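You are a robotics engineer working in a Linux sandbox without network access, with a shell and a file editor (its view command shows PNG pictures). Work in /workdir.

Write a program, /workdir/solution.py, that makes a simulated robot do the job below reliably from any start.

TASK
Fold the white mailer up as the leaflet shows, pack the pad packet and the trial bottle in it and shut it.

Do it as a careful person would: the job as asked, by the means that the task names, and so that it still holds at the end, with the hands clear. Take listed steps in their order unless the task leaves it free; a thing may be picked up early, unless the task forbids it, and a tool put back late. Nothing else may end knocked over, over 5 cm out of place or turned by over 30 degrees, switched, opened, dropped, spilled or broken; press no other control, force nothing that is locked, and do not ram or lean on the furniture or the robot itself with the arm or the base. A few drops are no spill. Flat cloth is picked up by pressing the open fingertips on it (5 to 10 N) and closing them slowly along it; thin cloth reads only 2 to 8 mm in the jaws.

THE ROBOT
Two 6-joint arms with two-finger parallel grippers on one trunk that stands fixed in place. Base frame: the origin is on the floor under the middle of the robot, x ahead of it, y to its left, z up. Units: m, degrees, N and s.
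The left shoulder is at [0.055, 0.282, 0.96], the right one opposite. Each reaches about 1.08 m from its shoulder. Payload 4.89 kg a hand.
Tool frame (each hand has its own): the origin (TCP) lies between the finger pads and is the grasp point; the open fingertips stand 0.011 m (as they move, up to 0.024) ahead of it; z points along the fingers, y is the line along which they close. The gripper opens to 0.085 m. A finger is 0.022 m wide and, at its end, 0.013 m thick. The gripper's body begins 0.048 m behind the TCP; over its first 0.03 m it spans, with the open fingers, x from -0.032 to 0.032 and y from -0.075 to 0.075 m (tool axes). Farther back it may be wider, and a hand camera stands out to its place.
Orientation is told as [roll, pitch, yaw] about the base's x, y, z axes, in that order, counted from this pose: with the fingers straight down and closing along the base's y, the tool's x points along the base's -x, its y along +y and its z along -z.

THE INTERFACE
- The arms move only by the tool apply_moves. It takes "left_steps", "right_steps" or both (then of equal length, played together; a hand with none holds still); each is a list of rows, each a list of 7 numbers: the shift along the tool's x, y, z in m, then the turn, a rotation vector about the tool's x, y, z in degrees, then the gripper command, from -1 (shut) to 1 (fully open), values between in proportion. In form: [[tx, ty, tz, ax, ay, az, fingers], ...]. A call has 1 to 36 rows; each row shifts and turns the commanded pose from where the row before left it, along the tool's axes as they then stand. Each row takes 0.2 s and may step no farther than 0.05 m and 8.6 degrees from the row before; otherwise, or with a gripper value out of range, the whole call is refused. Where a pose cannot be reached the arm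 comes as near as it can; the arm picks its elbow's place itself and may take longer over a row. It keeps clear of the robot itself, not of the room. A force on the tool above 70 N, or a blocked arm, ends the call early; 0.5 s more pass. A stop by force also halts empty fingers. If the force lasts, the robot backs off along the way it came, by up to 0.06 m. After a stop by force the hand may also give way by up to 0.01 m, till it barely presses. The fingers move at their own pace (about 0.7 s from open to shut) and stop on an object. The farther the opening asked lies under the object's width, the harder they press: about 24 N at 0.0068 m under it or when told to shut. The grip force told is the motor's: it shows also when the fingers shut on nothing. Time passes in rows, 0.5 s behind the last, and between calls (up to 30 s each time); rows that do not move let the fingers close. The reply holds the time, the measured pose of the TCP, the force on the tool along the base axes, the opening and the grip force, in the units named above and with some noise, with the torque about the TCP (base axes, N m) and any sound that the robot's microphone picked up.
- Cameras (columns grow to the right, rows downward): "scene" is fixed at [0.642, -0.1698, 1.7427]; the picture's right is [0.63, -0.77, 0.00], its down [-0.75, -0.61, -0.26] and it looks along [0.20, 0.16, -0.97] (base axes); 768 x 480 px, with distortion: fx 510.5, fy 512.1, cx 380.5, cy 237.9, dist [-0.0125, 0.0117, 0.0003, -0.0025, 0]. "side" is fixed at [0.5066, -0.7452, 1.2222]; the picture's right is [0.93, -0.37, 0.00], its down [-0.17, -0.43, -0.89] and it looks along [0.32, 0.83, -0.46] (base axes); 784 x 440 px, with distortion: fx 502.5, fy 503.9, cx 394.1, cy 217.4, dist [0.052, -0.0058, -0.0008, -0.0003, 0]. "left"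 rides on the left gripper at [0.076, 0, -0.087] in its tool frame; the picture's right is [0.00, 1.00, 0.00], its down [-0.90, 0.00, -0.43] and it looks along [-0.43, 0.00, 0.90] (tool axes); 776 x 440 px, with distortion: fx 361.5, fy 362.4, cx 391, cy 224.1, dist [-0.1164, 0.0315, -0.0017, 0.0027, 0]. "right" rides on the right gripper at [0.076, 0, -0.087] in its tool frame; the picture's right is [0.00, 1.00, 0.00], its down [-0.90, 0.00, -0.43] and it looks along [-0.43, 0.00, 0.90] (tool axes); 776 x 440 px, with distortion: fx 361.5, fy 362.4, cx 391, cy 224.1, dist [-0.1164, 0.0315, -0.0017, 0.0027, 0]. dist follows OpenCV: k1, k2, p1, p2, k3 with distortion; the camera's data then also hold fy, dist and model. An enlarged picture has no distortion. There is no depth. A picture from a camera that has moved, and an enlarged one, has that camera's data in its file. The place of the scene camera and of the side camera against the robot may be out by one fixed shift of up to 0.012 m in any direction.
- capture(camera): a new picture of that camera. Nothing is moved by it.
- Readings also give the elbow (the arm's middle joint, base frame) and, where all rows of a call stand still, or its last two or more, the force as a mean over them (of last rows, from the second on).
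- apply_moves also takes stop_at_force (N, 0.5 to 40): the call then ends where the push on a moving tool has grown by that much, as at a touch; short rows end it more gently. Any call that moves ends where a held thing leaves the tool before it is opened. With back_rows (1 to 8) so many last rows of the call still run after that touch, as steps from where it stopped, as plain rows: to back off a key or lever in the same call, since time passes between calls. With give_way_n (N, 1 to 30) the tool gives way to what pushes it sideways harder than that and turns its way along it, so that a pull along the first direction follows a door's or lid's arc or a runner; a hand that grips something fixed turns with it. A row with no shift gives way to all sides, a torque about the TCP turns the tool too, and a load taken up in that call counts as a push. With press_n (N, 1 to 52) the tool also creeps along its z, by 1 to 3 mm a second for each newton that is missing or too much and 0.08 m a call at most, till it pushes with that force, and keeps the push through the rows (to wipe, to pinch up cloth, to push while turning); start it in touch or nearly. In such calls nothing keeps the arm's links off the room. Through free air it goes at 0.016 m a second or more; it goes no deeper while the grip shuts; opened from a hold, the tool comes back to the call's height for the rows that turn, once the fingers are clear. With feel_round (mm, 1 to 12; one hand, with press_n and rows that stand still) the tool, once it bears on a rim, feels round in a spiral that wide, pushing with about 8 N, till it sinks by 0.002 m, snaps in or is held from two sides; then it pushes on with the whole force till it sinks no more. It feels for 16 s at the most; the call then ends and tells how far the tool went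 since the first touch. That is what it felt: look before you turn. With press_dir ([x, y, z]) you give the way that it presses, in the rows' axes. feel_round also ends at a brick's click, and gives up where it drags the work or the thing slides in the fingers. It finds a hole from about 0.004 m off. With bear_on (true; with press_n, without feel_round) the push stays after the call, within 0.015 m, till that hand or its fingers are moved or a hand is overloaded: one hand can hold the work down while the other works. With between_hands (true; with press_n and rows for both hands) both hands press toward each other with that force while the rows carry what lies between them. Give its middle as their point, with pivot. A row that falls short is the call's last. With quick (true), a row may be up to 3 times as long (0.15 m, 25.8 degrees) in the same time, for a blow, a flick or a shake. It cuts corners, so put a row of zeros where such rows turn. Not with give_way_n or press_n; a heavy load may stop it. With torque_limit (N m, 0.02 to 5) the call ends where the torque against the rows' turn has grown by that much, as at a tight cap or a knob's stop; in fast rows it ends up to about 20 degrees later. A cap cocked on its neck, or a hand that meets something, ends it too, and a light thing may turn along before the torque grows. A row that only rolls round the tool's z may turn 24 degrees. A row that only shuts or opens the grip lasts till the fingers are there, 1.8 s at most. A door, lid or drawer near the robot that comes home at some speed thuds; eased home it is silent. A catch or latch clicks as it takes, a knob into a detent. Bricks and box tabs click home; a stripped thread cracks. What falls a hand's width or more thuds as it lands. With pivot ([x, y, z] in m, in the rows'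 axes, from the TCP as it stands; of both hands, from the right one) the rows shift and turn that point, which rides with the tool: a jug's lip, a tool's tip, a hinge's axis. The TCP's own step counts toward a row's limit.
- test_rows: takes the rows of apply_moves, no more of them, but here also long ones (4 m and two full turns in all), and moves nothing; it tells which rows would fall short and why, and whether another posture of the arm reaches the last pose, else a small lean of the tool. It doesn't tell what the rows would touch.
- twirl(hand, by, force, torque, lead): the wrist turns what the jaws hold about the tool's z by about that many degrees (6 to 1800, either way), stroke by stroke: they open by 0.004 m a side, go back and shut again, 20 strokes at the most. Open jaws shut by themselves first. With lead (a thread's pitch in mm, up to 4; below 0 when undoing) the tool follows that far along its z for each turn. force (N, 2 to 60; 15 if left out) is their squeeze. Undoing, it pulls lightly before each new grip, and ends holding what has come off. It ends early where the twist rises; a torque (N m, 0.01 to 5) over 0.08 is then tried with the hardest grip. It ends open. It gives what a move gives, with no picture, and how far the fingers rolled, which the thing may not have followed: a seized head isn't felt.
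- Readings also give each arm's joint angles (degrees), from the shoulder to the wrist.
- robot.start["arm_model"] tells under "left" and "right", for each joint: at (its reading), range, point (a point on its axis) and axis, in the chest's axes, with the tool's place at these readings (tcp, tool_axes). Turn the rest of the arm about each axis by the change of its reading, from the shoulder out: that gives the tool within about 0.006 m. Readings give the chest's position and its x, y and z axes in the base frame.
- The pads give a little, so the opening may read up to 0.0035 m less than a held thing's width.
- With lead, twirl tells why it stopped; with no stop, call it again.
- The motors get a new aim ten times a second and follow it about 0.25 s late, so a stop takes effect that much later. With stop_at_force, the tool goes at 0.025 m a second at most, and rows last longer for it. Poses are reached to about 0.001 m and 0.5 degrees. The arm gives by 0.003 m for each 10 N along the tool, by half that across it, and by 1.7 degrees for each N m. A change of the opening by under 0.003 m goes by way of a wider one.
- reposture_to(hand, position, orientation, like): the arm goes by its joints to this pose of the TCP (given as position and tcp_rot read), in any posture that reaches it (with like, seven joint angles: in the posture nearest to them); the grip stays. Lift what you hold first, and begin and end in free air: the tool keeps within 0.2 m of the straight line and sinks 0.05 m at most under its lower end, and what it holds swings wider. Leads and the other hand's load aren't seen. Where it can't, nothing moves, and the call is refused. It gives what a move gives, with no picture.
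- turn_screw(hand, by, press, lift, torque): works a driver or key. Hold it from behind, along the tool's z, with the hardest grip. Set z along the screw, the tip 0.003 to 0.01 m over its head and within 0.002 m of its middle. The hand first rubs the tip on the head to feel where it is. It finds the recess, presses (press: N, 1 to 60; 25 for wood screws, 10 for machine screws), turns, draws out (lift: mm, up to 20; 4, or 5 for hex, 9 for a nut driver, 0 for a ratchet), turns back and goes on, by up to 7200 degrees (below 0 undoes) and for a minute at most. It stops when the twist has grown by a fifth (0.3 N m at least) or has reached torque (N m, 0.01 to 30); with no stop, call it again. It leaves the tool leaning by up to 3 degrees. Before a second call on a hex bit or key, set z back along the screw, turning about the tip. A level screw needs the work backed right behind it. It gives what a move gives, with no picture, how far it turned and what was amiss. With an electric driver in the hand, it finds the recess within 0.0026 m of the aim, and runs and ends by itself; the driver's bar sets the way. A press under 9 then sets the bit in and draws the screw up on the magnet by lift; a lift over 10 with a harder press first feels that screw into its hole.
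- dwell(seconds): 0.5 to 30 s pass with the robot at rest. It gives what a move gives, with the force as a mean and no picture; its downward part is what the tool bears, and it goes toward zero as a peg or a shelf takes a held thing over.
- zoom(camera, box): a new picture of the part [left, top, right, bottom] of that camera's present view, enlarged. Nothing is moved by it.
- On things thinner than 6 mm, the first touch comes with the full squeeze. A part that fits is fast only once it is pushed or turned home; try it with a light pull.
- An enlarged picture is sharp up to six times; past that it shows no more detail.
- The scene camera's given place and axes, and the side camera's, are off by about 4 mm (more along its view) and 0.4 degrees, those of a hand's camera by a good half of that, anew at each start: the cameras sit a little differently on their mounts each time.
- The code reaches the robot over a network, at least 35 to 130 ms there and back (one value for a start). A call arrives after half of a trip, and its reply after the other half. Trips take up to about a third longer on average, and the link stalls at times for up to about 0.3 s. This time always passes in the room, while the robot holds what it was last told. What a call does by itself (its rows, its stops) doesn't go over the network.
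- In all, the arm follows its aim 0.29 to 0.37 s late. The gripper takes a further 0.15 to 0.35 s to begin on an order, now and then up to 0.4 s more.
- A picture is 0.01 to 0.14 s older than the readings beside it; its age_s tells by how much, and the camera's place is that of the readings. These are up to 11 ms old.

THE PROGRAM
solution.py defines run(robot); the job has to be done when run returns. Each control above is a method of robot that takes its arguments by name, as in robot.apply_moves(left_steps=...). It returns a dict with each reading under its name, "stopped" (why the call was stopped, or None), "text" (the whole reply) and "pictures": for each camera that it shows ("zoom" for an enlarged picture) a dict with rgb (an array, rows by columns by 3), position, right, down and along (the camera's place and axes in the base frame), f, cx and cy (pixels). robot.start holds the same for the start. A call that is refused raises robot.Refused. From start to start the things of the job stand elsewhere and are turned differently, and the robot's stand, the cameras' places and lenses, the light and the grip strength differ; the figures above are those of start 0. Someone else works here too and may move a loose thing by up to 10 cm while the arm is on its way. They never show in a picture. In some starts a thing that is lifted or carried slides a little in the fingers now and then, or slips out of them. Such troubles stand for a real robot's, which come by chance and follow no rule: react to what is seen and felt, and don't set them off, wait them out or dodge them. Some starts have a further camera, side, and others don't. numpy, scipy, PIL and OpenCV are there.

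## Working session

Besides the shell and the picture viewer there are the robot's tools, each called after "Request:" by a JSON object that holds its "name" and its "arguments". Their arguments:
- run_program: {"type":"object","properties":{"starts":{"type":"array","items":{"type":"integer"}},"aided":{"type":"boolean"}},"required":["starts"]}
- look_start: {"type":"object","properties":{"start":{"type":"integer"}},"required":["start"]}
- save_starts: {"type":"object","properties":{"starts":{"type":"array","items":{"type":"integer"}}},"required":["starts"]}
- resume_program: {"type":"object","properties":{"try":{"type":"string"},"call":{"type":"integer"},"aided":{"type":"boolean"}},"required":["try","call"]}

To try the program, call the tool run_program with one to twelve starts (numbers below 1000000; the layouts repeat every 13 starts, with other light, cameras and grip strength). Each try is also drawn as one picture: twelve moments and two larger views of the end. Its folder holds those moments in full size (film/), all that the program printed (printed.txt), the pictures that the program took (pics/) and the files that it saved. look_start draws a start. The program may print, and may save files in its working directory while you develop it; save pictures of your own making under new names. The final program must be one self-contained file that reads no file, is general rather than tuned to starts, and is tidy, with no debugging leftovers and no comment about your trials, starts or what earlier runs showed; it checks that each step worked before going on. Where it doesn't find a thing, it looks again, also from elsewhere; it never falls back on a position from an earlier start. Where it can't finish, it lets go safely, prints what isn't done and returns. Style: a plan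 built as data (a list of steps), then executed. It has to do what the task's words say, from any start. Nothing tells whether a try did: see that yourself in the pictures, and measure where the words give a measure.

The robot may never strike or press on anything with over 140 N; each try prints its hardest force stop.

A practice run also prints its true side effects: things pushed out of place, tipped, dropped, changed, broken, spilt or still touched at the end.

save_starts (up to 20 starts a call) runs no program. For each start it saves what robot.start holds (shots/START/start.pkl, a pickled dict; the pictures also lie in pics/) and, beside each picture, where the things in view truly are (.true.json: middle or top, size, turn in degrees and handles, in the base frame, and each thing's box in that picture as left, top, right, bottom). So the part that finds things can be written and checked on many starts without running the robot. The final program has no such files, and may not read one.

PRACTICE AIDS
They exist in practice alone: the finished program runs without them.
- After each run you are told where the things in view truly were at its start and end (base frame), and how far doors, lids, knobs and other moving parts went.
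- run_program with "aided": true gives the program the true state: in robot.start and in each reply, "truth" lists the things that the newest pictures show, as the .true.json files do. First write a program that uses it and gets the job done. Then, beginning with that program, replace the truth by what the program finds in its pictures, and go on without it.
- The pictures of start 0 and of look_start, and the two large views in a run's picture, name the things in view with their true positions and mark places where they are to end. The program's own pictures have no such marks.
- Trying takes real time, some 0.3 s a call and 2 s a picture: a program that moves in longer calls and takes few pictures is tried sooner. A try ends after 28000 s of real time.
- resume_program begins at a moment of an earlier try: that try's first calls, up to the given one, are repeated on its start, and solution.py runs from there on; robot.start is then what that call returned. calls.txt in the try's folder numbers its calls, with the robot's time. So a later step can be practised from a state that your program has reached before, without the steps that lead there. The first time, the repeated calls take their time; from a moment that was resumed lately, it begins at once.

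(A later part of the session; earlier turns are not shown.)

```bash
cd /workdir && cat src/f_job.py
```

```text
# ---------------------------------------------------------------- the job

PLACE_SPREAD = {"x": 12, "y": 12, "yaw": 4}
MOUNT_SPREAD = {(camera, i): (shift if i < 3 else tilt) for i in range(6)
                for camera, shift, tilt in (("scene", 8, 0.4), ("left", 3, 0.25), ("right", 3, 0.25))}
GRIP_HEIGHT, GRIP_OFFSET = 10.5, 14
TIPPED = 16
TIPPING_DEPTH, STANDING_DEPTH = 12, 95


def require(condition, complaint):
    if not condition:
        raise Trouble(complaint)


class Job:
    """The steps of the job. The state holds what is known of the mailer and the cameras."""

    def __init__(self, robot):
        self.arms = Arms(robot)
        self.state = {"x": 0, "y": 0, "z": TABLE_GUESS, "yaw": 0}
        self.bench = None
        self.holder = None
        self.goods = {}

    @property
    def box(self):
        return frame_of(self.state)

    @property
    def edge(self):
        return self.bench.point((0, -WORK_DEPTH, 0))

    # Looking

    def overview(self, x=480):
        """Draw both hands back out of the scene camera's view, and take pictures."""
        room = Frame(x, 0, self.state["z"], -90)
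        self.arms.together({hand: [self.aloft(hand), room.pose((s * 420, 0, 320), width=FULL_OPENING)]
                            for hand, s in SIDE.items()})
        return self.arms.capture("scene", *SIDE)

    def aloft(self, hand, pose=None):
        """A pose (else the hand's own) lifted above all that stands on the table, and kept in reach."""
        pose = pose or self.arms.aim[hand]
        out = from_shoulder(hand, pose.point)
        pose = pose.moved(-unit(out) * max(0, np.linalg.norm(out) - 835))
        return pose.raised(max(0, self.state["z"] + 255 - pose.point[2]))

    def locate(self, pictures, spread, yaws):
        """Update the mailer's place from pictures, also trying other places in case it has moved.
        Once it has walls, some are in shade or hidden by a hand, and less of its outline shows."""
        if self.holder:
            sure, enough = 0.6, 0.2
            guesses = ({**self.state, "y": self.state["y"] + slide} for slide in (-15, 15, -35, 35))
        else:
            sure, enough = (0.6, 0.35) if self.state.get("front wall") else (0.75, 0.6)
            guesses = (search_mailer(picture, self.state, yaws) for picture in pictures)
        fits = [fit_mailer(pictures, self.state, spread)]
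        while fits[-1][1] < sure and (guess := next(guesses, None)):
            fits.append(fit_mailer(pictures, guess, spread, (16, 12, 8, 5, 2.5, 1.5)))
        state, fit = max(fits, key=lambda result: result[1])
        if fit >= enough:
            self.state = state
        return fit >= enough

    def look(self, *hands, hinges=()):
        """Find the mailer anew with the scene camera and these hands' cameras; gives the pictures."""
        spread = {**PLACE_SPREAD, **{name: 8 for name in hinges}}
        if self.holder:
            self.follow_pinch()
            spread.update({"x": 0.2, "yaw": 1})
        for v in (0, -70):
            self.arms.together({hand: [watch_pose(self.box if self.state.get("front wall") else self.bench, hand, v)]
                                for hand in hands})
            pictures = self.arms.capture("scene", *hands)
            if self.locate(pictures, spread, self.state["yaw"] + span(-60, 60, 3)):
                return pictures
        raise Trouble("the mailer is not seen in the shape it should have")

    def follow_pinch(self):
        """Bring the mailer's place in line with the hand that holds its front wall."""
        pinch = self.arms.measured(self.holder)
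        shift = self.box.way(0, self.box.local(pinch.point + pinch.axes[:, 2] * fingertip_lead(0))[1] + HALF_DEPTH, 0)
        self.state["x"] += shift[0]
        self.state["y"] += shift[1]

    def survey(self):
        """Find the blank and the table's edge."""
        for x in (480, 600):
            pictures = self.overview(x)
            if self.locate(pictures, {**PLACE_SPREAD, **MOUNT_SPREAD, "z": 10}, span(-180, 177, 3)):
                if self.find_bench(pictures):
                    return
        raise Trouble("the blank or the table's edge is not seen")

    def find_bench(self, pictures):
        """Set the frame in which the blank is to lie, with its front wall out over the table's edge."""
        edge = find_edge(pictures, self.state)
        if edge:
            self.bench = Frame(edge[0] + WORK_DEPTH, 0, self.state["z"], edge[1] - 90)
        return bool(edge)

    def calibrate(self):
        """Feel the table's height, then fit the cameras' mounting errors to several views of the blank.
        That counts only if the blank has lain still meanwhile."""
        arms = self.arms
        views = [lambda hand: self.bench.pose((SIDE[hand] * 160, 20, 130), width=FULL_OPENING),
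                 lambda hand: self.bench.pose((SIDE[hand] * 330, -80, 320), width=FULL_OPENING),
                 lambda hand: watch_pose(self.bench, hand, 60)]
        for _ in range(3):
            self.look(*SIDE)
            self.feel_table()
            before, pictures = self.state, []
            for view in views:
                arms.together({hand: [view(hand)] for hand in SIDE})
                pictures += arms.capture(*SIDE) + (arms.capture("scene") if view is views[1] else [])
            self.state = {key: value for key, value in before.items() if key not in MOUNT_SPREAD}
            if self.locate(pictures, {**PLACE_SPREAD, **MOUNT_SPREAD}, [self.state["yaw"]]):
                latest = fit_mailer(pictures[-2:], self.state, PLACE_SPREAD)[0]
                if shift_between(before, self.state) < 8 and shift_between(latest, self.state) < 3:
                    require(self.find_bench(pictures[-2:]) or self.find_bench(pictures), "the table's edge is lost")
                    return
            self.state = before
        raise Trouble("the views of the blank do not agree")

    def feel_table(self):
        """Set the table's height by a light touch on the blank."""
        arms = self.arms
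        spots = [spot for spot in self.box.point(pressing_spots()) if self.bench.local(spot)[1] > 50 - WORK_DEPTH]
        spot = min(spots, key=lambda spot: reach_of("left", spot))
        touch = self.bench.pose(self.bench.local(spot), camera=outward("left"))
        arms.move("left", touch.raised(60), touch.raised(12))
        arms.move("left", *[touch.raised(12)] * 12, press_n=4)
        require(arms.force("left")[2] > 2, "the table is not felt under the blank")
        self.state["z"] += (arms.measured("left").point - touch.point)[2] - CARD
        arms.move("left", touch.raised(130))

    # The things to be packed

    def find(self, name):
        """Look for a thing on the table, from other places too if need be; gives the pictures that show it."""
        for x in (480, 600):
            pictures = self.overview(x)
            for picture in pictures:
                seen = find_goods(picture, self.state)
                if name in seen:
                    self.goods[name] = seen[name]
                    return pictures
        return None

    def hand_for(self, name):
        return "left" if self.goods[name].origin[1] > self.box.origin[1] else "right"

    def grasp_way(self, name):
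        """The fingers' direction for a grasp: straight down, or leaning out where that is too far."""
        out = from_shoulder(self.hand_for(name), self.goods[name].origin)
        lean = np.clip((np.linalg.norm(out) - 880) / 4.5, 0, 30)
        return sin(lean) * unit(out) - cos(lean) * UP

    def pick(self, name):
        """Grasp a thing across its middle and lift it; gives the hand and the pose it grasped in."""
        arms = self.arms
        for _ in range(5):
            hand, thing = self.hand_for(name), self.goods[name]
            grasp = self.grasp_pose(name)
            arms.move(hand, self.aloft(hand), self.aloft(hand, grasp).opened(FULL_OPENING),
                      grasp.raised(60).opened(FULL_OPENING))
            seen = find_goods(arms.capture(hand)[0], self.state)
            if name not in seen:
                require(self.find(name), f"the {name} is not seen")
                continue
            self.goods[name] = seen[name]
            if np.linalg.norm(seen[name].origin - thing.origin) > 20:
                continue
            grasp = self.grasp_pose(name)
            arms.move(hand, grasp.raised(25).opened(FULL_OPENING))
            if not arms.move(hand, grasp.opened(FULL_OPENING), step=8, stop_at_force=8):
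                arms.grip(hand, 0)
                arms.move(hand, grasp.raised(25).opened(0))
                if self.holds(hand, name):
                    return hand, grasp
                self.lower(hand, grasp)
                arms.grip(hand, FULL_OPENING)
        raise Trouble(f"the {name} is not grasped")

    def grasp_pose(self, name):
        """Across a thing, toward the end that will lie at the front: that keeps the hand off the lid."""
        thing = self.goods[name]
        camera = min((1, 0, 0), (-1, 0, 0), key=lambda end: thing.way(*end)[0])
        tip = UP * GRIP_HEIGHT + vec(*camera) * GRIP_OFFSET
        return thing.pose(tip, self.grasp_way(name) @ thing.axes, camera, GOODS[name][1])

    def holds(self, hand, name):
        return abs(self.arms.width(hand) - GOODS[name][1]) < 5

    def lower(self, hand, pose):
        """Lower a held thing to the pose or until it touches; gives how far above the pose it ends."""
        self.arms.move(hand, pose.raised(-1).opened(0), step=5, stop_at_force=5)
        return self.arms.measured(hand).point[2] - pose.point[2]

    def release(self, hand, name):
        self.arms.grip(hand, GOODS[name][1] + 6)
        self.arms.move(hand, self.arms.aim[hand].raised(110), step=25)

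    def in_the_way(self, name):
        place = self.goods[name].origin
        return (abs(self.bench.local(place)[0]) < 340 or self.grasp_way(name)[2] > -1
                or np.linalg.norm(place - self.box.point(BALANCE_POINT)) < 320)

    def put_aside(self, name):
        """Move a thing to a free spot at the side if it is in the way of the blank or hard to reach."""
        for _ in range(5):
            pictures = self.find(name)
            require(pictures, f"the {name} is not seen")
            if not self.in_the_way(name):
                return
            spot = self.free_spot(name, pictures)
            hand, grasp = self.pick(name)
            thing = self.goods[name]
            spot = Frame(*spot, thing.yaw + wrap(2 * (self.bench.yaw + 90 - thing.yaw)) / 2)
            pose = Pose(spot.point(thing.local(grasp.point)), spot.axes @ thing.axes.T @ grasp.axes, 0)
            self.arms.move(hand, grasp.raised(35).opened(0), pose.raised(35), step=30)
            self.lower(hand, pose)
            self.release(hand, name)
        raise Trouble(f"the {name} is still in the way")

    def free_spot(self, name, pictures):
        """The nearest spot of bare table on the thing's side that is out of the way and easy to reach."""
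        hand, place = self.hand_for(name), self.goods[name].origin
        bare = np.max([picture.from_above(picture.brown, self.state["z"], self.state) for picture in pictures], 0)
        cv2.circle(bare, tuple(int(i) for i in (place[:2] - MAP_CORNER)[::-1] / MAP_CELL), 70 // MAP_CELL, 1, -1)
        room = cv2.distanceTransform((cv2.medianBlur(bare, 5) > 0.5).astype(np.uint8), cv2.DIST_L2, 5) * MAP_CELL
        spots = [self.bench.point((SIDE[hand] * u, v, 0)) for u in range(380, 520, 20) for v in range(40, 260, 20)]
        spots = [spot for spot in spots if room[tuple(((spot[:2] - MAP_CORNER) / MAP_CELL).astype(int))] > 75
                 and reach_of(hand, spot) < 860 and np.linalg.norm(spot - self.box.point(BALANCE_POINT)) > 345]
        require(spots, f"there is no free spot for the {name}")
        return min(spots, key=lambda spot: np.linalg.norm(spot - place))

    def filled_halves(self):
        """The halves of the open box in which something lies, each named by the hand on its side."""
        _, *pictures = self.look(*SIDE, hinges=["back wall"])
        return [OTHER[picture.camera] for picture in pictures
                if detail_inside(picture, self.state, OTHER[picture.camera]) > 0.055]

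    def pack(self, name):
        """Carry a thing into the open box until it is seen there, or has gone from the table into it."""
        before = filled = self.filled_halves()
        for attempt in range(6):
            if not self.find(name):
                require(attempt and filled, f"the {name} is not seen")
                return
            if self.grasp_way(name)[2] > -1:
                self.put_aside(name)
            self.carry_in(name, filled)
            filled = self.filled_halves()
            if len(filled) > len(before):
                return
        raise Trouble(f"the {name} does not go into the box")

    def carry_in(self, name, filled):
        """Lay a thing from front to back in a free half of the box. If it catches, put it back on the table."""
        arms, width = self.arms, GOODS[name][1]
        hand, grasp = self.pick(name)
        s = SIDE[OTHER[hand] if filled == [hand] else hand]
        tip = (s * (61 - width / 2), 3 - GRIP_OFFSET, CARD + GRIP_HEIGHT + width / 2 * sin(9))

        def over_box(height, aside=0):
            pose = self.box.pose(tip, (s * sin(9), 0, -cos(9)), width=width).opened(0)
            return pose.moved(self.box.way(SIDE[hand] * aside, 0, height))

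        arms.move(hand, grasp.raised(30).opened(0), over_box(30, 220), step=30)
        self.look(OTHER[hand], hinges=["back wall"])
        if self.holds(hand, name):
            arms.move(hand, over_box(72, 190), over_box(72), step=30)
            if self.holds(hand, name) and self.lower(hand, over_box(0)) < GOODS_HEIGHT + 5:
                self.release(hand, name)
                return
            arms.move(hand, over_box(72), over_box(72, 190), step=30)
        if self.holds(hand, name):
            arms.move(hand, grasp.raised(30).opened(0), step=30)
            self.lower(hand, grasp)
        self.release(hand, name)

    # The blank

    def align(self):
        """Drag the blank until it lies square, with its front wall out over the table's edge."""
        arms, bench = self.arms, self.bench
        for _ in range(12):
            self.look(*SIDE)
            u, v, _ = bench.local(self.box.origin)
            if abs(u) < 25 and abs(v) < 6 and abs(wrap(self.box.yaw - bench.yaw)) < 2.5:
                return
            paths = plan_drag(self.box, bench, [thing.origin for thing in self.goods.values()])
            require(paths, "the blank lies where it can't be dragged")
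            line = paths[1] - paths[0]
            poses = {hand: [bench.pose((tip.real, tip.imag, -4), camera=vec(way.real, way.imag, 0) * SIDE[hand])
                            for tip, way in zip(path, line)] for hand, path in zip(SIDE, paths)}
            arms.together({hand: [poses[hand][0].raised(60), poses[hand][0].raised(10)] for hand in SIDE})
< truncated lines 301-351 >
...(hand)

    def check_pinch(self, hand):
        require(0.8 < self.arms.width(hand) < 4, "the front wall has slipped out of the fingers")

    def stays_folded(self, hand, folded, sprung):
        """Look whether hinges stand as folded rather than as sprung back."""
        self.state.update(folded)
        _, picture = self.look(hand, hinges=["back wall"])
        if paper_share(picture, self.state, sprung, self.edge[0]) < 0.5:
            return True
        self.state.update(sprung)
        return False

    def fold_back_ear(self, hand):
        """Sweep the ear far round, so that it springs back to square."""
        arms, s = self.arms, SIDE[hand]
        for _ in range(2):
            box = self.box
            behind = back_ear_pose(box, hand, 0).moved(box.way(0, 28, 0))
            beside = behind.moved(box.way(s * 40, 0, 0))
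            arms.move(hand, beside.moved(box.way(s * 50, -40, 160)), beside.raised(100), beside, behind)
            arms.move(hand, *[back_ear_pose(box, hand, angle) for angle in span(0, 163, 10)], step=15)
            arms.move(hand, *[back_ear_pose(box, hand, angle) for angle in span(163, 70, 12)],
                      back_ear_pose(box, hand, 70).backed(60), step=20)
            arms.move(hand, standing_lid_pose(box, hand, 100, 185))
            if self.stays_folded(hand, {f"{hand} back ear": 84, "back wall": 80}, {f"{hand} back ear": 10}):
                return
        raise Trouble(f"the {hand} back ear does not stay folded")

    def fold_front_ear(self, hand):
        """Sweep the ear far round, so that it springs back to square."""
        arms = self.arms
        for _ in range(2):
            box = self.box
            arms.move(hand, front_ear_pose(box, hand, -20).raised(110),
                      *[front_ear_pose(box, hand, angle) for angle in span(-20, 163, 12)])
            arms.move(hand, *[front_ear_pose(box, hand, angle) for angle in span(163, 110, 12)],
                      front_ear_pose(box, hand, 110).raised(90), step=20)
            arms.move(hand, arms.aim[hand].moved(box.way(SIDE[hand] * 110, 0, 40)))
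            if self.stays_folded(hand, {f"{hand} front ear": 85}, {f"{hand} front ear": 10}):
                return
        raise Trouble(f"the {hand} front ear does not stay folded")

    def slide_box(self, hand, depth):
        """The hand that holds the front wall slides the box until its middle is that far from the edge."""
        shift = self.bench.way(0, depth - WORK_DEPTH - self.bench.local(self.box.origin)[1], 0)
        self.arms.move(hand, self.arms.aim[hand].moved(shift), step=6)
        self.check_pinch(hand)
        self.follow_pinch()

    def fold_side(self, hand):
        """Fold and lock a side wall. The box is tipped forward over the table's edge meanwhile: the lid's
        weight then keeps the back wall upright, and the back ear low enough to fit under the wall's top."""
        arms, holder = self.arms, OTHER[hand]
        walls = [f"{hand} {name}" for name in ("outer wall", "wall top", "inner wall", "front ear", "back ear")]
        tipping = [turn(self.bench.way(1, 0, 0), angle) for angle in span(0, TIPPED, 2)]
        self.look(hand, hinges=["back wall"])
        for tries_left in (2, 1, 0):
            level = arms.aim[holder]
            arms.move(holder, *[level.swung(self.edge, rotation) for rotation in tipping])
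            box = self.box.swung(self.edge, tipping[-1])
            self.nudge_lid(box, hand)
            self.raise_side(box, hand)
            clicked = self.lock_side(box, hand)
            arms.move(holder, *[level.swung(self.edge, rotation) for rotation in tipping[::-1]])
            self.check_pinch(holder)
            stands = self.stays_folded(hand, dict.fromkeys(walls, 90), dict(zip(walls, (50, 35, 60))))
            if stands and (clicked or not tries_left):
                return
        raise Trouble(f"the {hand} side wall springs open")

    def nudge_lid(self, box, hand):
        """Push the standing lid forward, against the friction in the back wall's crease."""
        def finger(angle, u):
            return standing_lid_pose(box, hand, angle, u)

        self.arms.move(hand, finger(90, 200), finger(60, 185), finger(60, 120))
        self.arms.move(hand, finger(97, 120), step=15)
        self.arms.move(hand, finger(70, 120), finger(70, 200), step=20)

    def raise_side(self, box, hand):
        """Lift a side panel from under its corner, and catch it upright between the open fingers."""
        arms = self.arms

        def finger(*values):
            return inner_finger_pose(box, hand, *values)

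        under = finger(245, -24, 48, 0, -47, 0.45)
        arms.move(hand, under.raised(150), under.raised(45))
        require(not arms.move(hand, under, step=6, stop_at_force=8), "the table's edge is in the way")
        arms.move(hand, finger(202, -24, 48, 0, -47, 0.45), step=20)
        arms.move(hand, finger(200, -10, 48, 0, -46, 0.45), finger(198, 16, 48, 0, -43, 0.3),
                  finger(194, 38, 48, 0, -28, 0.1), finger(182, 58, 45, 0), step=8)
        arms.move(hand, *[finger(178 - 0.6 * w, 62 + 0.55 * w, 45 + w / 5.6, w) for w in span(0, 56, 7)], step=12)
        arms.move(hand, finger(115, 103, 55, 56), finger(85, 104, 55, 56),
                  outer_finger_pose(box, hand, 50, 55, 56), step=8)

    def lock_side(self, box, hand):
        """Fold the inner wall down over the ears, close the fingers on the double wall and drag it down.
        Tell whether its tabs clicked home."""
        arms = self.arms
        arms.heard = ""
        for values in ((56, 80, 48), (56, 63, 30), (58, 50, 12), (62, 42, 0)):
            arms.move(hand, astride_pose(box, hand, *values), step=5, bend=5)
        arms.move(hand, outer_finger_pose(box, hand, 42, 0, 30), outer_finger_pose(box, hand, 13, 0, 30), step=8)
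        squeeze = outer_finger_pose(box, hand, 13, 0, RIDGE).opened(3)
        arms.move(hand, *[outer_finger_pose(box, hand, 13, 0, w) for w in (24, 20, 16, 13, 10)], *[squeeze] * 3)
        squeeze = squeeze.moved(box.way(arms.force(hand) @ box.way(1, 0, 0) / STIFFNESS, 0, 0))
        arms.move(hand, squeeze, squeeze.backed(-16), squeeze.backed(-9), step=2)
        self.let_go(hand)
        return "click" in arms.heard

    def hand_over(self, giver):
        """The other hand takes over the front wall."""
        arms, taker = self.arms, OTHER[giver]
        pinch = front_wall_pose(self.box, taker, u=48).opened(30)
        arms.move(taker, pinch.backed(90).moved(self.box.way(SIDE[taker] * 80, 0, 40)), pinch.backed(70))
        arms.move(taker, pinch, step=20)
        arms.grip(taker, 0)
        self.check_pinch(taker)
        self.let_go(giver)
        self.holder = taker
        self.look(giver, hinges=["back wall"])

    def let_go(self, hand):
        """Open a pinch on a wall and draw the hand up and out to the side."""
        arms = self.arms
        arms.grip(hand, 30)
        if hand == self.holder:
            self.holder = None
        arms.move(hand, arms.aim[hand].backed(30), step=10)
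        require(np.linalg.norm(arms.force(hand)) < 4, "the fingers are caught in the box")
        clear = arms.aim[hand].backed(50)
        arms.move(hand, clear, clear.moved(self.box.way(SIDE[hand] * 120, 0, 60)))

    # The lid

    def lid(self, angle=None):
        """The lid raised by that angle, or else standing in line with the back wall."""
        standing = 179 - self.state["back wall"]
        angle = standing if angle is None else angle
        return Lid(self.box, angle, np.interp(angle, (55, standing), (89, self.state["back wall"])))

    def steady_box(self):
        """The left hand takes hold of the left side wall."""
        arms = self.arms
        for _ in range(3):
            self.look(*SIDE, hinges=["back wall"])
            hold = self.box.pose((-83, -22, 42), (0, sin(30), -cos(30)), width=RIDGE).opened(30)
            arms.move("left", hold.backed(60).moved(self.box.way(-100, -20, 70)), hold.backed(45))
            if not arms.move("left", hold, step=5, stop_at_force=6) and 4 < arms.grip("left", 2) < 10:
                return
            self.let_go("left")
        raise Trouble("the left side wall is not grasped")

    def take_lid(self):
        """The right hand folds its wing flat and pinches it to the lid; then the left hand is free."""
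        arms = self.arms
        for _ in range(3):
            self.look("right", hinges=["back wall"])
            lid = self.lid()
            sweep = [lid.wing_pose("right", fold, 36, 62) for fold in (*span(-25, 115, 10), *span(115, 55, 12))]
            ready = lid.pinch_pose("right", 36, 125, 90, 6)
            arms.move("right", sweep[0].backed(90))
            arms.move("right", *sweep, sweep[-1].backed(60), step=20)
            arms.move("right", ready)
            arms.move("right", lid.pinch_pose("right", 36, 70, 62, 3), lid.pinch_pose("right", 36), step=10)
            arms.move("right", *[lid.pinch_pose("right", width) for width in (30, 24, 18, 13, 9, 5.5)])
            if 3 < arms.grip("right", 0) < 8:
                self.let_go("left")
                return
            arms.grip("right", 36)
            arms.move("right", ready, ready.backed(60), step=15)
        raise Trouble("the lid and its right wing are not grasped")

    def swing_lid(self, first, last, left_pose=None):
        """The right hand swings the lid, while the left hand keeps its pose on it if it has one."""
        lids = [self.lid(angle) for angle in span(first, last, 3)]
        routes = {"right": [lid.pinch_pose("right").opened(0) for lid in lids]}
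        if left_pose:
            routes["left"] = [left_pose(lid) for lid in lids]
        self.arms.together(routes)
        require(3 < self.arms.width("right") < 8, "the lid has slipped out of the fingers")

    def is_tucked(self, angle, tucked, sprung):
        """Look from above, with the lid raised by angle, that a flap of it does not stand out as sprung."""
        self.arms.move("left", self.aloft("left"), self.box.pose((-25, 0, 255), camera=outward("left"), width=60))
        self.state.update({"lid": 180 - angle - self.state["back wall"], "right wing": 90, **tucked})
        return paper_share(*self.arms.capture("left"), self.state, sprung, self.edge[0]) < 0.5

    def tuck_wings(self):
        """Hold the left wing folded in until the lowered lid has both wings inside the side walls."""
        arms, lid = self.arms, self.lid()
        sweep = [lid.wing_pose("left", fold) for fold in span(-25, 100, 10)]
        for _ in range(3):
            arms.move("left", sweep[0].backed(70))
            arms.move("left", *sweep, step=20)
            self.swing_lid(lid.angle, LID_HALFWAY, lambda lid: lid.wing_pose("left", 100))
            arms.move("left", *[arms.aim["left"].backed(distance) for distance in (7, 14, 20, 80)])
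            if self.is_tucked(LID_HALFWAY, {"left wing": 88}, {"left wing": 55}):
                return
            arms.move("left", watch_pose(self.box, "left"))
            self.swing_lid(LID_HALFWAY, lid.angle)
        raise Trouble("the left wing does not go in")

    def tuck_flap(self):
        """Hold the flap folded under until the lowered lid has it inside the front wall."""
        arms, lid = self.arms, self.lid(LID_HALFWAY)
        sweep = [lid.flap_pose("left", fold) for fold in span(-15, 120, 8)]
        free = self.lid(LID_AJAR).flap_pose("left", 85)
        for _ in range(3):
            arms.move("left", sweep[0].raised(50))
            arms.move("left", *sweep, step=15)
            self.swing_lid(LID_HALFWAY, LID_AJAR, lambda lid: lid.flap_pose("left", 120))
            arms.move("left", free, free.raised(60), step=12)
            if self.is_tucked(LID_AJAR, {"flap": 103}, {"flap": 65}):
                return
            self.swing_lid(LID_AJAR, LID_HALFWAY)
        raise Trouble("the flap does not go in")

    def press_lid(self):
        """The left hand takes the lid over from the right one and presses it down."""
        arms, lid = self.arms, self.lid(LID_AJAR)
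        arms.move("left", lid.press_pose("left").raised(25))
        arms.move("left", lid.press_pose("left"), step=6)
        loose = lid.pinch_pose("right", 11, gap=1.5)
        arms.move("right", *[loose] * 3, loose.backed(50), step=6)
        arms.move("right", loose.backed(120))
        for angle in (LID_AJAR, 20, 20):
            presses = [self.lid(angle).press_pose("left") for angle in span(angle, -3, 3)]
            arms.move("left", presses[0])
            arms.move("left", *presses, stop_at_force=12)
            arms.move("left", arms.aim["left"].raised(100))
            if self.is_shut():
                return
        raise Trouble("the lid does not stay down")

    def is_shut(self):
        """Look that the lid lies down and that none of its flaps stands out."""
        self.state.update({"back wall": 90, "lid": 90, "flap": 90})
        _, *pictures = self.look(*SIDE)
        return all(paper_share(picture, self.state, sprung, self.edge[0]) < 0.5 for picture in pictures
                   for sprung in ({"lid": 70}, {"flap": 30}, {f"{picture.camera} wing": 0}))

    def square_up(self):
        """Press the front and the back wall toward each other, which seats the lid."""
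        arms = self.arms

        def finger(hand, v):
            s = SIDE[hand]
            return self.box.pose((0, s * v, 52), (-s * 0.5, 0, -1), (0, s, 0))

        for _ in range(3):
            arms.together({hand: [finger(hand, 85).backed(170), finger(hand, 85).raised(30)] for hand in SIDE})
            blocked = arms.together({hand: [finger(hand, 85)] for hand in SIDE}, step=5, stop_at_force=6)
            if not blocked:
                arms.together({"left": [finger("left", 65.5)], "right": [finger("right", 72)]}, step=4)
                arms.move("right", finger("right", 62), step=2)
                arms.together({hand: [finger(hand, 85)] for hand in SIDE})
            arms.together({hand: [finger(hand, 85).backed(200)] for hand in SIDE})
            require(self.is_shut(), "the lid has come up")
            if not blocked:
                return
        raise Trouble("the box is not where it was seen")

    def withdraw(self):
        self.overview()

    def give_up(self):
        """Put down whatever is held, and take the hands away."""
        arms, holder = self.arms, self.holder
        for hand in SIDE:
            if hand != holder:
                if arms.aim[hand].width == 0 and arms.width(hand) > 30:
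                    self.lower(hand, arms.aim[hand].raised(self.state["z"] - arms.aim[hand].point[2]))
                arms.grip(hand, min(arms.width(hand) + 15, FULL_OPENING))
                arms.move(hand, arms.aim[hand].backed(80), step=15)
        if holder:
            arms.move(holder, front_wall_pose(self.box, holder).raised(2), step=6, bend=2)
            self.slide_box(holder, STANDING_DEPTH)
            self.let_go(holder)
        self.withdraw()
```

```bash
cd /workdir && sed -n 296,356p src/f_job.py; cat harness.py; cat exp.py; cat lg.sh
```

```text
            require(paths, "the blank lies where it can't be dragged")
            line = paths[1] - paths[0]
            poses = {hand: [bench.pose((tip.real, tip.imag, -4), camera=vec(way.real, way.imag, 0) * SIDE[hand])
                            for tip, way in zip(path, line)] for hand, path in zip(SIDE, paths)}
            arms.together({hand: [poses[hand][0].raised(60), poses[hand][0].raised(10)] for hand in SIDE})
            arms.together({hand: poses[hand][:1] for hand in SIDE}, step=4)
            arms.together(poses, step=30)
            arms.together({hand: [poses[hand][-1].raised(60)] for hand in SIDE})
        raise Trouble("the blank does not come to lie square")

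    def pinch_front_wall(self):
        """The right hand takes the flat front wall where it sticks out over the edge."""
        arms = self.arms
        for _ in range(3):
            self.align()
            pinch = front_wall_pose(self.box, "right", elevation=20).opened(56)
            ready = pinch.moved(self.box.way(0, -60, 0))
            arms.move("right", ready.raised(100), ready)
            arms.move("right", pinch, step=20)
            if 0.8 < arms.grip("right", 0) < 4:
                return
            arms.grip("right", 56)
            arms.move("right", ready, ready.raised(100))
        raise Trouble("the front wall is not grasped")

    def raise_walls(self):
        """Roll the base over onto the pinned lid and back. That creases the back wall, which then
        stands by itself, and leaves the front wall upright in the right hand."""
        arms, box = self.arms, self.box
        pin = box.pose((-62, 195, 3), (0.6, 0.12, -1), outward("left"), offset=(6, 0, -5))
        arms.move("left", pin.raised(60), pin.raised(8))
        arms.move("left", pin, step=4)
        over = [front_wall_pose(box, "right", roll, min(88, 20 + 0.75 * roll)) for roll in span(0, 135, 5.5)]
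        arms.move("right", *over[:21])
        arms.move("left", pin.raised(30), pin.moved(box.way(-220, -40, 85)))
        arms.move("right", *over[21:], *[front_wall_pose(box, "right", roll, 88) for roll in span(135, 147, 2)])
        arms.wait(30)
        arms.move("right", *[front_wall_pose(box, "right", roll, np.interp(roll, (0, 70, 120), (90, 50, 88)))
                             for roll in span(147, 0, 5)])
        self.rest_box("right")
        self.holder = "right"
        self.state.update({"front wall": 90, "back wall": 68})
        self.look("left", hinges=["back wall"])
        require(self.state["back wall"] > 50, "the back wall does not stand")

    def rest_box(self, hand):
        """Set the height of the hand on the front wall so that the base lies level, without being pressed."""
        arms = self.arms
        for _ in range(8):
            arms.wait(0.5)
            excess = arms.force(hand)[2] - 2
            if abs(excess) < 1:
                break
            arms.move(hand, arms.aim[hand].raised(np.clip(excess / STIFFNESS, -1, 4)))
        arms.move(hand, arms.aim[hand].raised(1.5))
        self.check_pinch(hand)

    def check_pinch(self, hand):
        require(0.8 < self.arms.width(hand) < 4, "the front wall has slipped out of the fingers")

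    def stays_folded(self, hand, folded, sprung):
# dev harness, appended to the program in dev builds
import sys as _sys, time as _time, pickle as _pk, glob as _glob, os as _os, traceback as _tb
_sys.path.insert(0,'/workdir')
np.set_printoptions(suppress=True,precision=1,legacy='1.25')
_SH={'left':'L','right':'R','front':'F','back':'B','outer':'o','inner':'i','wall':'w','top':'t','ear':'e','lid':'lid','wing':'wg','tuck':'tuck','flap':''}
class _Spy:
    def __init__(s,r): s.r=r; s.start=r.start; s.Refused=r.Refused; s.T={}; s.n=0; s.t=r.start['t']; s.trace=None
    def __getattr__(s,k):
        def f(**kw):
            r=getattr(s.r,k)(**kw); s.n+=1; s.t=r.get('t',s.t)
            tr=r.get('truth') or []
            if isinstance(tr,dict): tr=tr['things']
            if k=='capture':
                for t in tr: s.T[t['name']]=t
            if r.get('stopped'): print('   stop',s.n,r['stopped'][:110])
            if r.get('heard'): print('   heard',s.n,r['heard'])
            for q in r:
                if 'reach' in q: print('   ',q,r[q])
            if k=='apply_moves' and not r.get('stopped') and 'press_n' not in kw:
                F=[np.array(r[h+'_ft_force']) for h in SIDE]
                if max(map(np.linalg.norm,F))>14: print('   force',s.n,*F)
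            if k=='apply_moves' and s.trace:
                hs=[h for h in SIDE if h+'_steps' in kw]; box=s.job.box; s.T={}
                for c in s.trace if isinstance(s.trace,tuple) else hs[:1]: s.capture(camera=c)
                m=s.T.get('white mailer'); fr=_sys._getframe()
                while fr and not isinstance(fr.f_locals.get('self'),Job): fr=fr.f_back
                print('  .%d L%d'%(s.n,fr.f_lineno if fr else 0),*[(h[0],np.round(box.axes.T@r[h+'_ft_force']),round(r[h+'_width']*1000,1)) for h in hs],*((box.local(np.array(m['centre'])*1000),round(wrap(m['yaw']-box.yaw),1),m['tilt']) if m else ()),_angles(s.T))
            return r
        return f
def _angles(T):
    return ' '.join(''.join(_SH[w] for w in n.split()[2:])+'=%.0f'%T[n]['now'] for n in sorted(T) if abs(T[n].get('now',0))>1.5)
def run(robot,stop=globals().get('STOP',99)):
    from dev import Kin
    spy=_Spy(robot); spy.job=job=Job(spy); first=0; g=globals()
    st=_pk.load(open('/workdir/shots/0/start.pkl','rb')); kin={h:Kin(st,h) for h in SIDE}
    key=lambda r:np.r_[r['left_position'],r['right_position'],r['t']/3000]
    if robot.start['t']>0:
        S=[_pk.load(open(f,'rb')) for f in sorted(_glob.glob('/workdir/states2/*.pkl'),key=_os.path.getmtime)[::-1]]
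        k,first,d,aim,n=min(S,key=lambda s:round(np.linalg.norm(s[0]-key(robot.start))/0.0002))
        print('resume at',first,np.linalg.norm(k-key(robot.start)))
        first=[p[0] for p in PLAN].index(first); spy.n=n
        job.__dict__.update({a:_load(b) for a,b in d.items()}); job.arms.aim={h:job.arms.measured(h).opened(p[2]).moved(-job.arms.force(h)/STIFFNESS*(np.linalg.norm(job.arms.force(h))>2.5)) for h,p in aim.items()}; job.arms.aim_weight=dict.fromkeys(SIDE,1)
    send=Arms.send
    def checked(self,paths,options):
        for h,p in paths.items():
            q=np.delete(self.reading[h+'_joint angles'],2)
            for j,b in enumerate(p):
                q,e=kin[h].ik(b.point/1000,b.axes,q)
                pts=kin[h].fk(q)[2][3:]; edge=(job.bench.origin[0]-64)/1000 if job.bench else .59
                c=np.hypot(np.maximum(0,edge-pts[:,0]),np.maximum(0,pts[:,2]-0.74)).min()
                if c<0.08: raise RuntimeError('WRIST LOW %s row %d c=%.3f'%(h,j,c))
                if e>0.004: raise RuntimeError('UNREACH %s row %d %s %s e=%.3f'%(h,j,b.point,q,e))
        return send(self,paths,options)
    Arms.send=checked
    fm,ps,fg=fit_mailer,paper_share,find_goods
    def fit(pics,state,spread,*a):
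        s,q=fm(pics,state,spread,*a); m=spy.T.get('white mailer'); F=frame_of(s)
        err=(np.r_[-F.local(np.array(m['centre'])*1000)[:2],wrap(s['yaw']-m['yaw'])],'tilt',m['tilt']) if m else ''
        print('   fit #%d q=%.2f'%(spy.n,q),np.array([s[k] for k in('x','y','z','yaw')]),{k:round(s[k]) for k in spread if k in PANELS},'err',*err,'|',_angles(spy.T)); 
        return s,q
    loc=Job.locate
    def locate(self,pics,spread,yaws):
        _pk.dump(([(p.camera,p.data) for p in pics],self.state,spread,yaws,dict(spy.T),self.bench and _save(self.bench)),open('/workdir/fits/%f.pkl'%_time.time(),'wb'))
        return loc(self,pics,spread,yaws)
    Job.locate=locate
    def share(*a): r=ps(*a); print('   share %.2f'%r,a[0].camera,list(a[2])[0]); return r
    def goods(p,s):
        r=fg(p,s)
        for n,f in r.items():
            t=spy.T.get(n)
            print('   saw',p.camera,n,f.origin[:2],*((((f.origin-np.array(t['centre'])*1000)@turn(UP,t['yaw']))[:2],round(wrap(2*(f.yaw-t['yaw']))/2,1)) if t else ()))
        return r
    di=detail_inside
    def det(*a): r=di(*a); print('   detail %.3f'%r,a[2]); return r
    g.update(detail_inside=det,fit_mailer=fit,paper_share=share,find_goods=goods)
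    t0=_time.time()
    if first>=6 and 'fold and lock' not in PLAN[first][0]:
        pics=job.arms.capture('scene',*SIDE); job.locate(pics,{**PLACE_SPREAD,'back wall':8},job.state['yaw']+span(-30,30,3))
    for i,(task,step,*args) in list(enumerate(PLAN))[first:stop]:
        job.arms.wait(0.5); r=job.arms.reading
        _pk.dump((key(r),task,{a:_save(b) for a,b in job.__dict__.items() if a!='arms'},{h:tuple(p) for h,p in job.arms.aim.items()},spy.n),open('/workdir/states2/%d_%d_%f.pkl'%(i,spy.n,_time.time()),'wb'))
        print('== %d %s  call %d t=%.1f real=%.0f'%(i,task,spy.n,spy.t,_time.time()-t0),'drift',*[job.box.local(job.box.origin+job.arms.measured(h).point-job.arms.aim[h].point) for h in SIDE],'w %.1f %.1f'%(job.arms.width('left'),job.arms.width('right')))
        spy.trace=globals().get('TRACE',{}).get(i)
        try: step(job,*args)
        except Exception as e:
            print('FAILED',repr(e),[(f.name,f.line[:70]) for f in _tb.extract_tb(e.__traceback__)[1:4]])
            for c in('scene','left','right'): spy.capture(camera=c)
            print(_angles(spy.T)); return
    print('END',_angles(spy.T),{n:job.box.local(np.array(spy.T[n]['centre'])*1000) for n in GOODS if n in spy.T})
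def _save(b):
    if isinstance(b,Frame): return ('F',*b.origin,b.yaw)
    if isinstance(b,dict): return {k:_save(v) for k,v in b.items()}
    return b
def _load(b):
    if isinstance(b,tuple) and b and b[0]=='F': return Frame(*b[1:])
    if isinstance(b,dict): return {k:_load(v) for k,v in b.items()}
    return b
def _state(job,cams=('scene',),hands=SIDE):
    spy=job.arms.robot; spy.T={}
    for c in cams: spy.capture(camera=c)
    m=spy.T.get('white mailer'); box=job.box
    print('   >',*[(h[0],np.round(box.axes.T@job.arms.force(h),1),round(job.arms.width(h),1)) for h in hands],*((box.local(np.array(m['centre'])*1000),round(wrap(m['yaw']-box.yaw),1),m['tilt']) if m else ()),' '.join(''.join(_SH[w] for w in n.split()[2:])+'=%.1f'%t['now'] for n,t in sorted(spy.T.items()) if abs(t.get('now',0))>0.7))
def ear_exp(job,hand):
    arms,box=job.arms,job.box
    arms.move(hand, front_ear_pose(box, hand, -20).raised(110), front_ear_pose(box, hand, -20))
    for a in span(-20,163,12)[3:]:
        arms.move(hand,front_ear_pose(box,hand,a)); print(round(a),end=''); _state(job,('scene','right'))
    raise Trouble('end')
def creep_exp(job):
    arms=job.arms; job.look("right", hinges=["back wall"]); lid=job.lid()
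    sweep = [lid.wing_pose("right", fold, 36, 62) for fold in (*span(-25, 115, 10), *span(115, 55, 12))]
    ready = lid.pinch_pose("right", 36, 125, 90, 6)
    arms.move("right", sweep[0].backed(90)); arms.move("right", *sweep, sweep[-1].backed(60), step=20); arms.move("right", ready)
    for t in (0,2,4,8,16):
        arms.move("right", lid.pinch_pose("right", 36, 70, 62, 3), lid.pinch_pose("right", 36), step=10)
        arms.move("right", *[lid.pinch_pose("right", width) for width in (30, 24, 18, 13, 9, 5.5)],*[lid.pinch_pose("right").opened(0)]*2)
        t0=arms.reading['t']
        if t: arms.wait(t)
        arms.move("right",*[lid.pinch_pose("right",36)]*3); t1=arms.reading['t']
        arms.move("right", ready, step=20); print('held',t,round(t1-t0,1),end=''); _state(job,('scene','right'))
    raise Trouble('end')
PLAN[7]=(PLAN[7][0],ear_exp,'left'); PLAN[19]=(PLAN[19][0],creep_exp)
#!/bin/sh
# lg.sh rundir [from-pattern]: compact log
awk '/^   fit #/{k=$2; if(k==last) next; last=k} {print}' runs/$1/printed.txt | sed -n "/${2:-== 0}/,\$p" | sed 's/stopped in row/row/; s/the force on the tool changed.*/touch/; s/; the commanded.*//; s/LBe=90 LFe=90 Liw=9[12] Low=90 Lwt=8[89]/Lok/; s/Riw=9[12] Row=90 Rwt=8[89]/Rok/; s/ drift.* w / w /; s/back wall/B/' | cut -c1-${3:-170}
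```

```bash
cd /workdir && ./lg.sh 056_start2 '== 18' 200; ./lg.sh 056_start12 '== 18' 200; sed -n 1,60p dev.py
```

```text
== 18 steady the box  call 249 t=473.1 real=1052 w 84.9 85.2
   fit #253 q=0.56 [686.3   1.5 740.  -89.6] {'B': 90} err [-1.5 -0.7 -0.6] tilt 0 | Bw=90 Fw=89 LBe=90 LFe=90 Liw=90 Low=90 Lwt=89 RBe=90 RFe=90 Rok
== 19 take hold of the lid  call 257 t=487.6 real=1077 w 6.6 85.2
   fit #260 q=0.58 [685.1   1.5 740.  -89.9] {'B': 90} err [-0.5 -1.9  0.1] tilt 0 | Bw=90 Fw=89 Lok RBe=90 RFe=90 Rok
== 20 tuck the wings in  call 270 t=517.9 real=1157 w 30.2 5.4
   share 0.00 left left wing
== 21 tuck the flap in  call 277 t=540.4 real=1206 w 60.5 5.4
   share 0.00 left flap
== 22 press the lid shut  call 284 t=557.7 real=1249 w 60.0 5.4
   fit #295 q=0.49 [677.5  -0.2 740.  -91. ] {} err [-9.8  0.3 -0. ] tilt 0 | Bw=90 Fw=88 LBe=90 LFe=90 Liw=91 Llidwg=89 Low=90 Lwt=89 lid=62 RBe=90 RFe=90 Riw=92 Rlidwg=103 Row=90 Rwt=88 tuck=104
   share 0.07 left lid
   share 0.00 left flap
   share 0.00 left left wing
   share 0.00 right lid
   share 0.00 right flap
   share 0.00 right right wing
== 23 square the box up  call 296 t=583.4 real=1295 w 85.3 85.1
   fit #306 q=0.54 [675.8  -0.1 740.  -91.9] {} err [-10.8  -1.5   0.1] tilt 0 | Bw=90 Fw=88 LBe=90 LFe=90 Liw=91 Llidwg=89 Low=90 Lwt=89 lid=62 RBe=90 RFe=90 Riw=92 Rlidwg=103 Row=90 Rwt=88 tuck=104
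   share 0.09 left lid
   share 0.00 left flap
   share 0.00 left left wing
   share 0.00 right lid
   share 0.00 right flap
   share 0.00 right right wing
== 24 take the hands away  call 307 t=605.7 real=1333 w 84.8 85.2
END Bw=90 Fw=88 LBe=90 LFe=90 Liw=91 Llidwg=89 Low=90 Lwt=89 lid=62 RBe=90 RFe=90 Riw=92 Rlidwg=103 Row=90 Rwt=88 tuck=104 {'pad packet': array([-23.3,   4.4,  11. ]), 'trial bottle': array([48.7,  4.
== 18 steady the box  call 267 t=489.6 real=1042 w 84.8 85.3
   fit #271 q=0.79 [684.3   5.1 740.3 -89.4] {'B': 90} err [-0.1 -0.7 -0.4] tilt 0 | Bw=89 Fw=90 Lok RBe=90 RFe=90 Rok
== 19 take hold of the lid  call 275 t=501.5 real=1062 w 6.8 85.3
   fit #278 q=0.68 [683.7   4.4 740.3 -89.2] {'B': 90} err [-0.4 -1.3 -0.2] tilt 0 | Bw=89 Fw=90 Lok RBe=90 RFe=90 Rok
== 20 tuck the wings in  call 288 t=529.4 real=1134 w 29.4 5.6
   share 0.00 left left wing
== 21 tuck the flap in  call 295 t=552.0 real=1187 w 60.0 5.6
   share 0.00 left flap
== 22 press the lid shut  call 302 t=569.9 real=1232 w 60.2 5.6
   fit #313 q=0.80 [681.5   5.9 740.3 -89.8] {} err [ 0.1 -0.5  0.2] tilt 0 | Bw=90 Fw=89 LBe=90 LFe=90 Liw=91 Llidwg=89 Low=90 Lwt=89 lid=62 RBe=90 RFe=90 Riw=90 Rlidwg=103 Row=90 Rwt=89 tuck=105
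   share 0.00 left lid
   share 0.00 left flap
   share 0.00 left left wing
   share 0.00 right lid
   share 0.00 right flap
   share 0.00 right right wing
== 23 square the box up  call 314 t=593.1 real=1270 w 85.3 85.5
   fit #324 q=0.79 [679.    5.9 740.3 -90. ] {} err [ 0.1 -2.  -0. ] tilt 0 | Bw=90 Fw=89 LBe=90 LFe=90 Liw=91 Llidwg=89 Low=90 Lwt=89 lid=62 RBe=90 RFe=90 Riw=90 Rlidwg=103 Row=90 Rwt=89 tuck=105
   share 0.00 left lid
   share 0.00 left flap
   share 0.00 left left wing
   share 0.00 right lid
   share 0.00 right flap
   share 0.00 right right wing
== 24 take the hands away  call 325 t=612.4 real=1299 w 84.8 85.1
END Bw=90 Fw=89 LBe=90 LFe=90 Liw=91 Llidwg=89 Low=90 Lwt=89 lid=62 RBe=90 RFe=90 Riw=90 Rlidwg=103 Row=90 Rwt=89 tuck=105 {'pad packet': array([-38.1,   2. ,  10.7]), 'trial bottle': array([38.9,  6.
import numpy as np, time, json, pickle
np.set_printoptions(suppress=True)
from scipy.spatial.transform import Rotation as Rot
R0=np.diag([-1.,1.,-1.])
def rpy2R(a): return Rot.from_euler('xyz',a,degrees=True).as_matrix()@R0
def R2rpy(R): return Rot.from_matrix(R@R0.T).as_euler('xyz',degrees=True)
def rot(axis,deg):
    a=np.array(axis,float); return Rot.from_rotvec(a/np.linalg.norm(a)*np.radians(deg)).as_matrix()
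def Rz(d): return rot([0,0,1],d)
def A(*x): return np.array(x,float)
def G(w): return float(np.clip(w/0.085*2-1,-1,1))
def tipz(w):
    y=0.037-(0.0854-w)/2
    return 0.011+np.sqrt(0.0575**2-y*y)-0.044
SH={'left':'L','right':'R','front':'F','back':'B','outer':'o','inner':'i','wall':'w','top':'t','ear':'e','lid':'lid','wing':'wg','tuck':'tuck','flap':''}
class Rig:
    def __init__(s,robot):
        s.r=robot; s.last=robot.start; s.cmd={}; s.T={}; s.n=0
        for h in('left','right'):
            s.sync(h); s.cmd[h][2]=s.last[h+'_width'] if s.last[h+'_width']>0.004 else 0
        s.take(robot.start); st=pickle.load(open('/workdir/shots/0/start.pkl','rb')); s.kin={h:Kin(st,h) for h in('left','right')}
        if robot.start['t']>0:
            import glob,os
            num=lambda f:np.array(os.path.basename(f)[:-4].split('_'),float)
            k=num(s.key(robot.start))
            f=min(glob.glob('/workdir/states/*.pkl'),key=lambda f:(round(np.linalg.norm((num(f)-k)/[0.03*k[0]+1,0.004,0.004])/2),-os.path.getmtime(f)))
            s.cmd,s.T,s.cams,s.mem,s.n=pickle.load(open(f,'rb'))
        else: s.cams={k:dict(v,rgb=np.zeros(v['rgb'].shape[:2]+(0,))) for k,v in robot.start['pictures'].items()}; s.mem={}
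    def key(s,r): return '/workdir/states/%.1f_%.3f_%.3f.pkl'%(r['t'],r['left_position'][0],r['right_position'][0])
    def mark(s,tag=''):
        s.take(s.r.dwell(seconds=0.5)); s.n+=1
        pickle.dump((s.cmd,s.T,s.cams,s.mem,s.n),open(s.key(s.last),'wb')); print('MARK',tag,'t=%.1f'%s.last['t'])
    def take(s,r):
        s.last=r if 'left_position' in r else s.last
        s.fresh=set()
        tr=r.get('truth') or []
        if isinstance(tr,dict): tr=tr['things']
        for t in tr: s.T[t['name']]=t; s.fresh.add(t['name'])
    def meas(s,h): return np.array(s.last[h+'_position']),rpy2R(s.last[h+'_tcp_rot'])
    def sync(s,h):
        p,R=s.meas(h); s.cmd[h]=[p,R,s.cmd[h][2] if h in s.cmd else 0.085]
    def F(s,h): return np.array(s.last[h+'_ft_force'])
    def angles(s):
        return ' '.join(''.join(SH[w] for w in n.split()[2:])+'=%.0f'%s.T[n]['now'] for n in sorted(s.fresh) if abs(s.T[n].get('now',0))>0.5 and not(s.mem.get('tray') and abs(s.T[n]['now']-90)<4 and n.split()[-2:][0] in('outer','inner','wall','front','back') and len(n.split())==5))
    def look(s,cams=('scene',),tag=''):
        fr=set()
        for c in cams:
            s.take(s.r.capture(camera=c)); s.n+=1; fr|=s.fresh
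        s.fresh=fr; m=s.T.get('white mailer',{})
        print(tag,'#%d'%s.n,m.get('centre'),m.get('yaw'),m.get('tilt'),s.angles())
    def frame(s):
        m=s.T['white mailer']; return A(m['centre'][0],m['centre'][1],0.74),Rz(m['yaw'])
    def interp(s,a,b,step=0.04,ang=8.0,n=None):
        rv=Rot.from_matrix(a[1].T@b[1]).as_rotvec()
        if n is None: n=max(1,int(np.ceil(max(np.linalg.norm(b[0]-a[0])/step,np.degrees(np.linalg.norm(rv))/ang)-1e-9)))
        return [[a[0]+(b[0]-a[0])*k/n,a[1]@Rot.from_rotvec(rv*k/n).as_matrix(),b[2]] for k in range(1,n+1)]
    def rows(s,h,path):
        out=[];p,R,_=s.cmd[h]
        for q,Q,w in path:
            out.append([*map(float,R.T@(q-p)),*map(float,np.degrees(Rot.from_matrix(R.T@Q).as_rotvec())),G(w)]); p,R=q,Q
```

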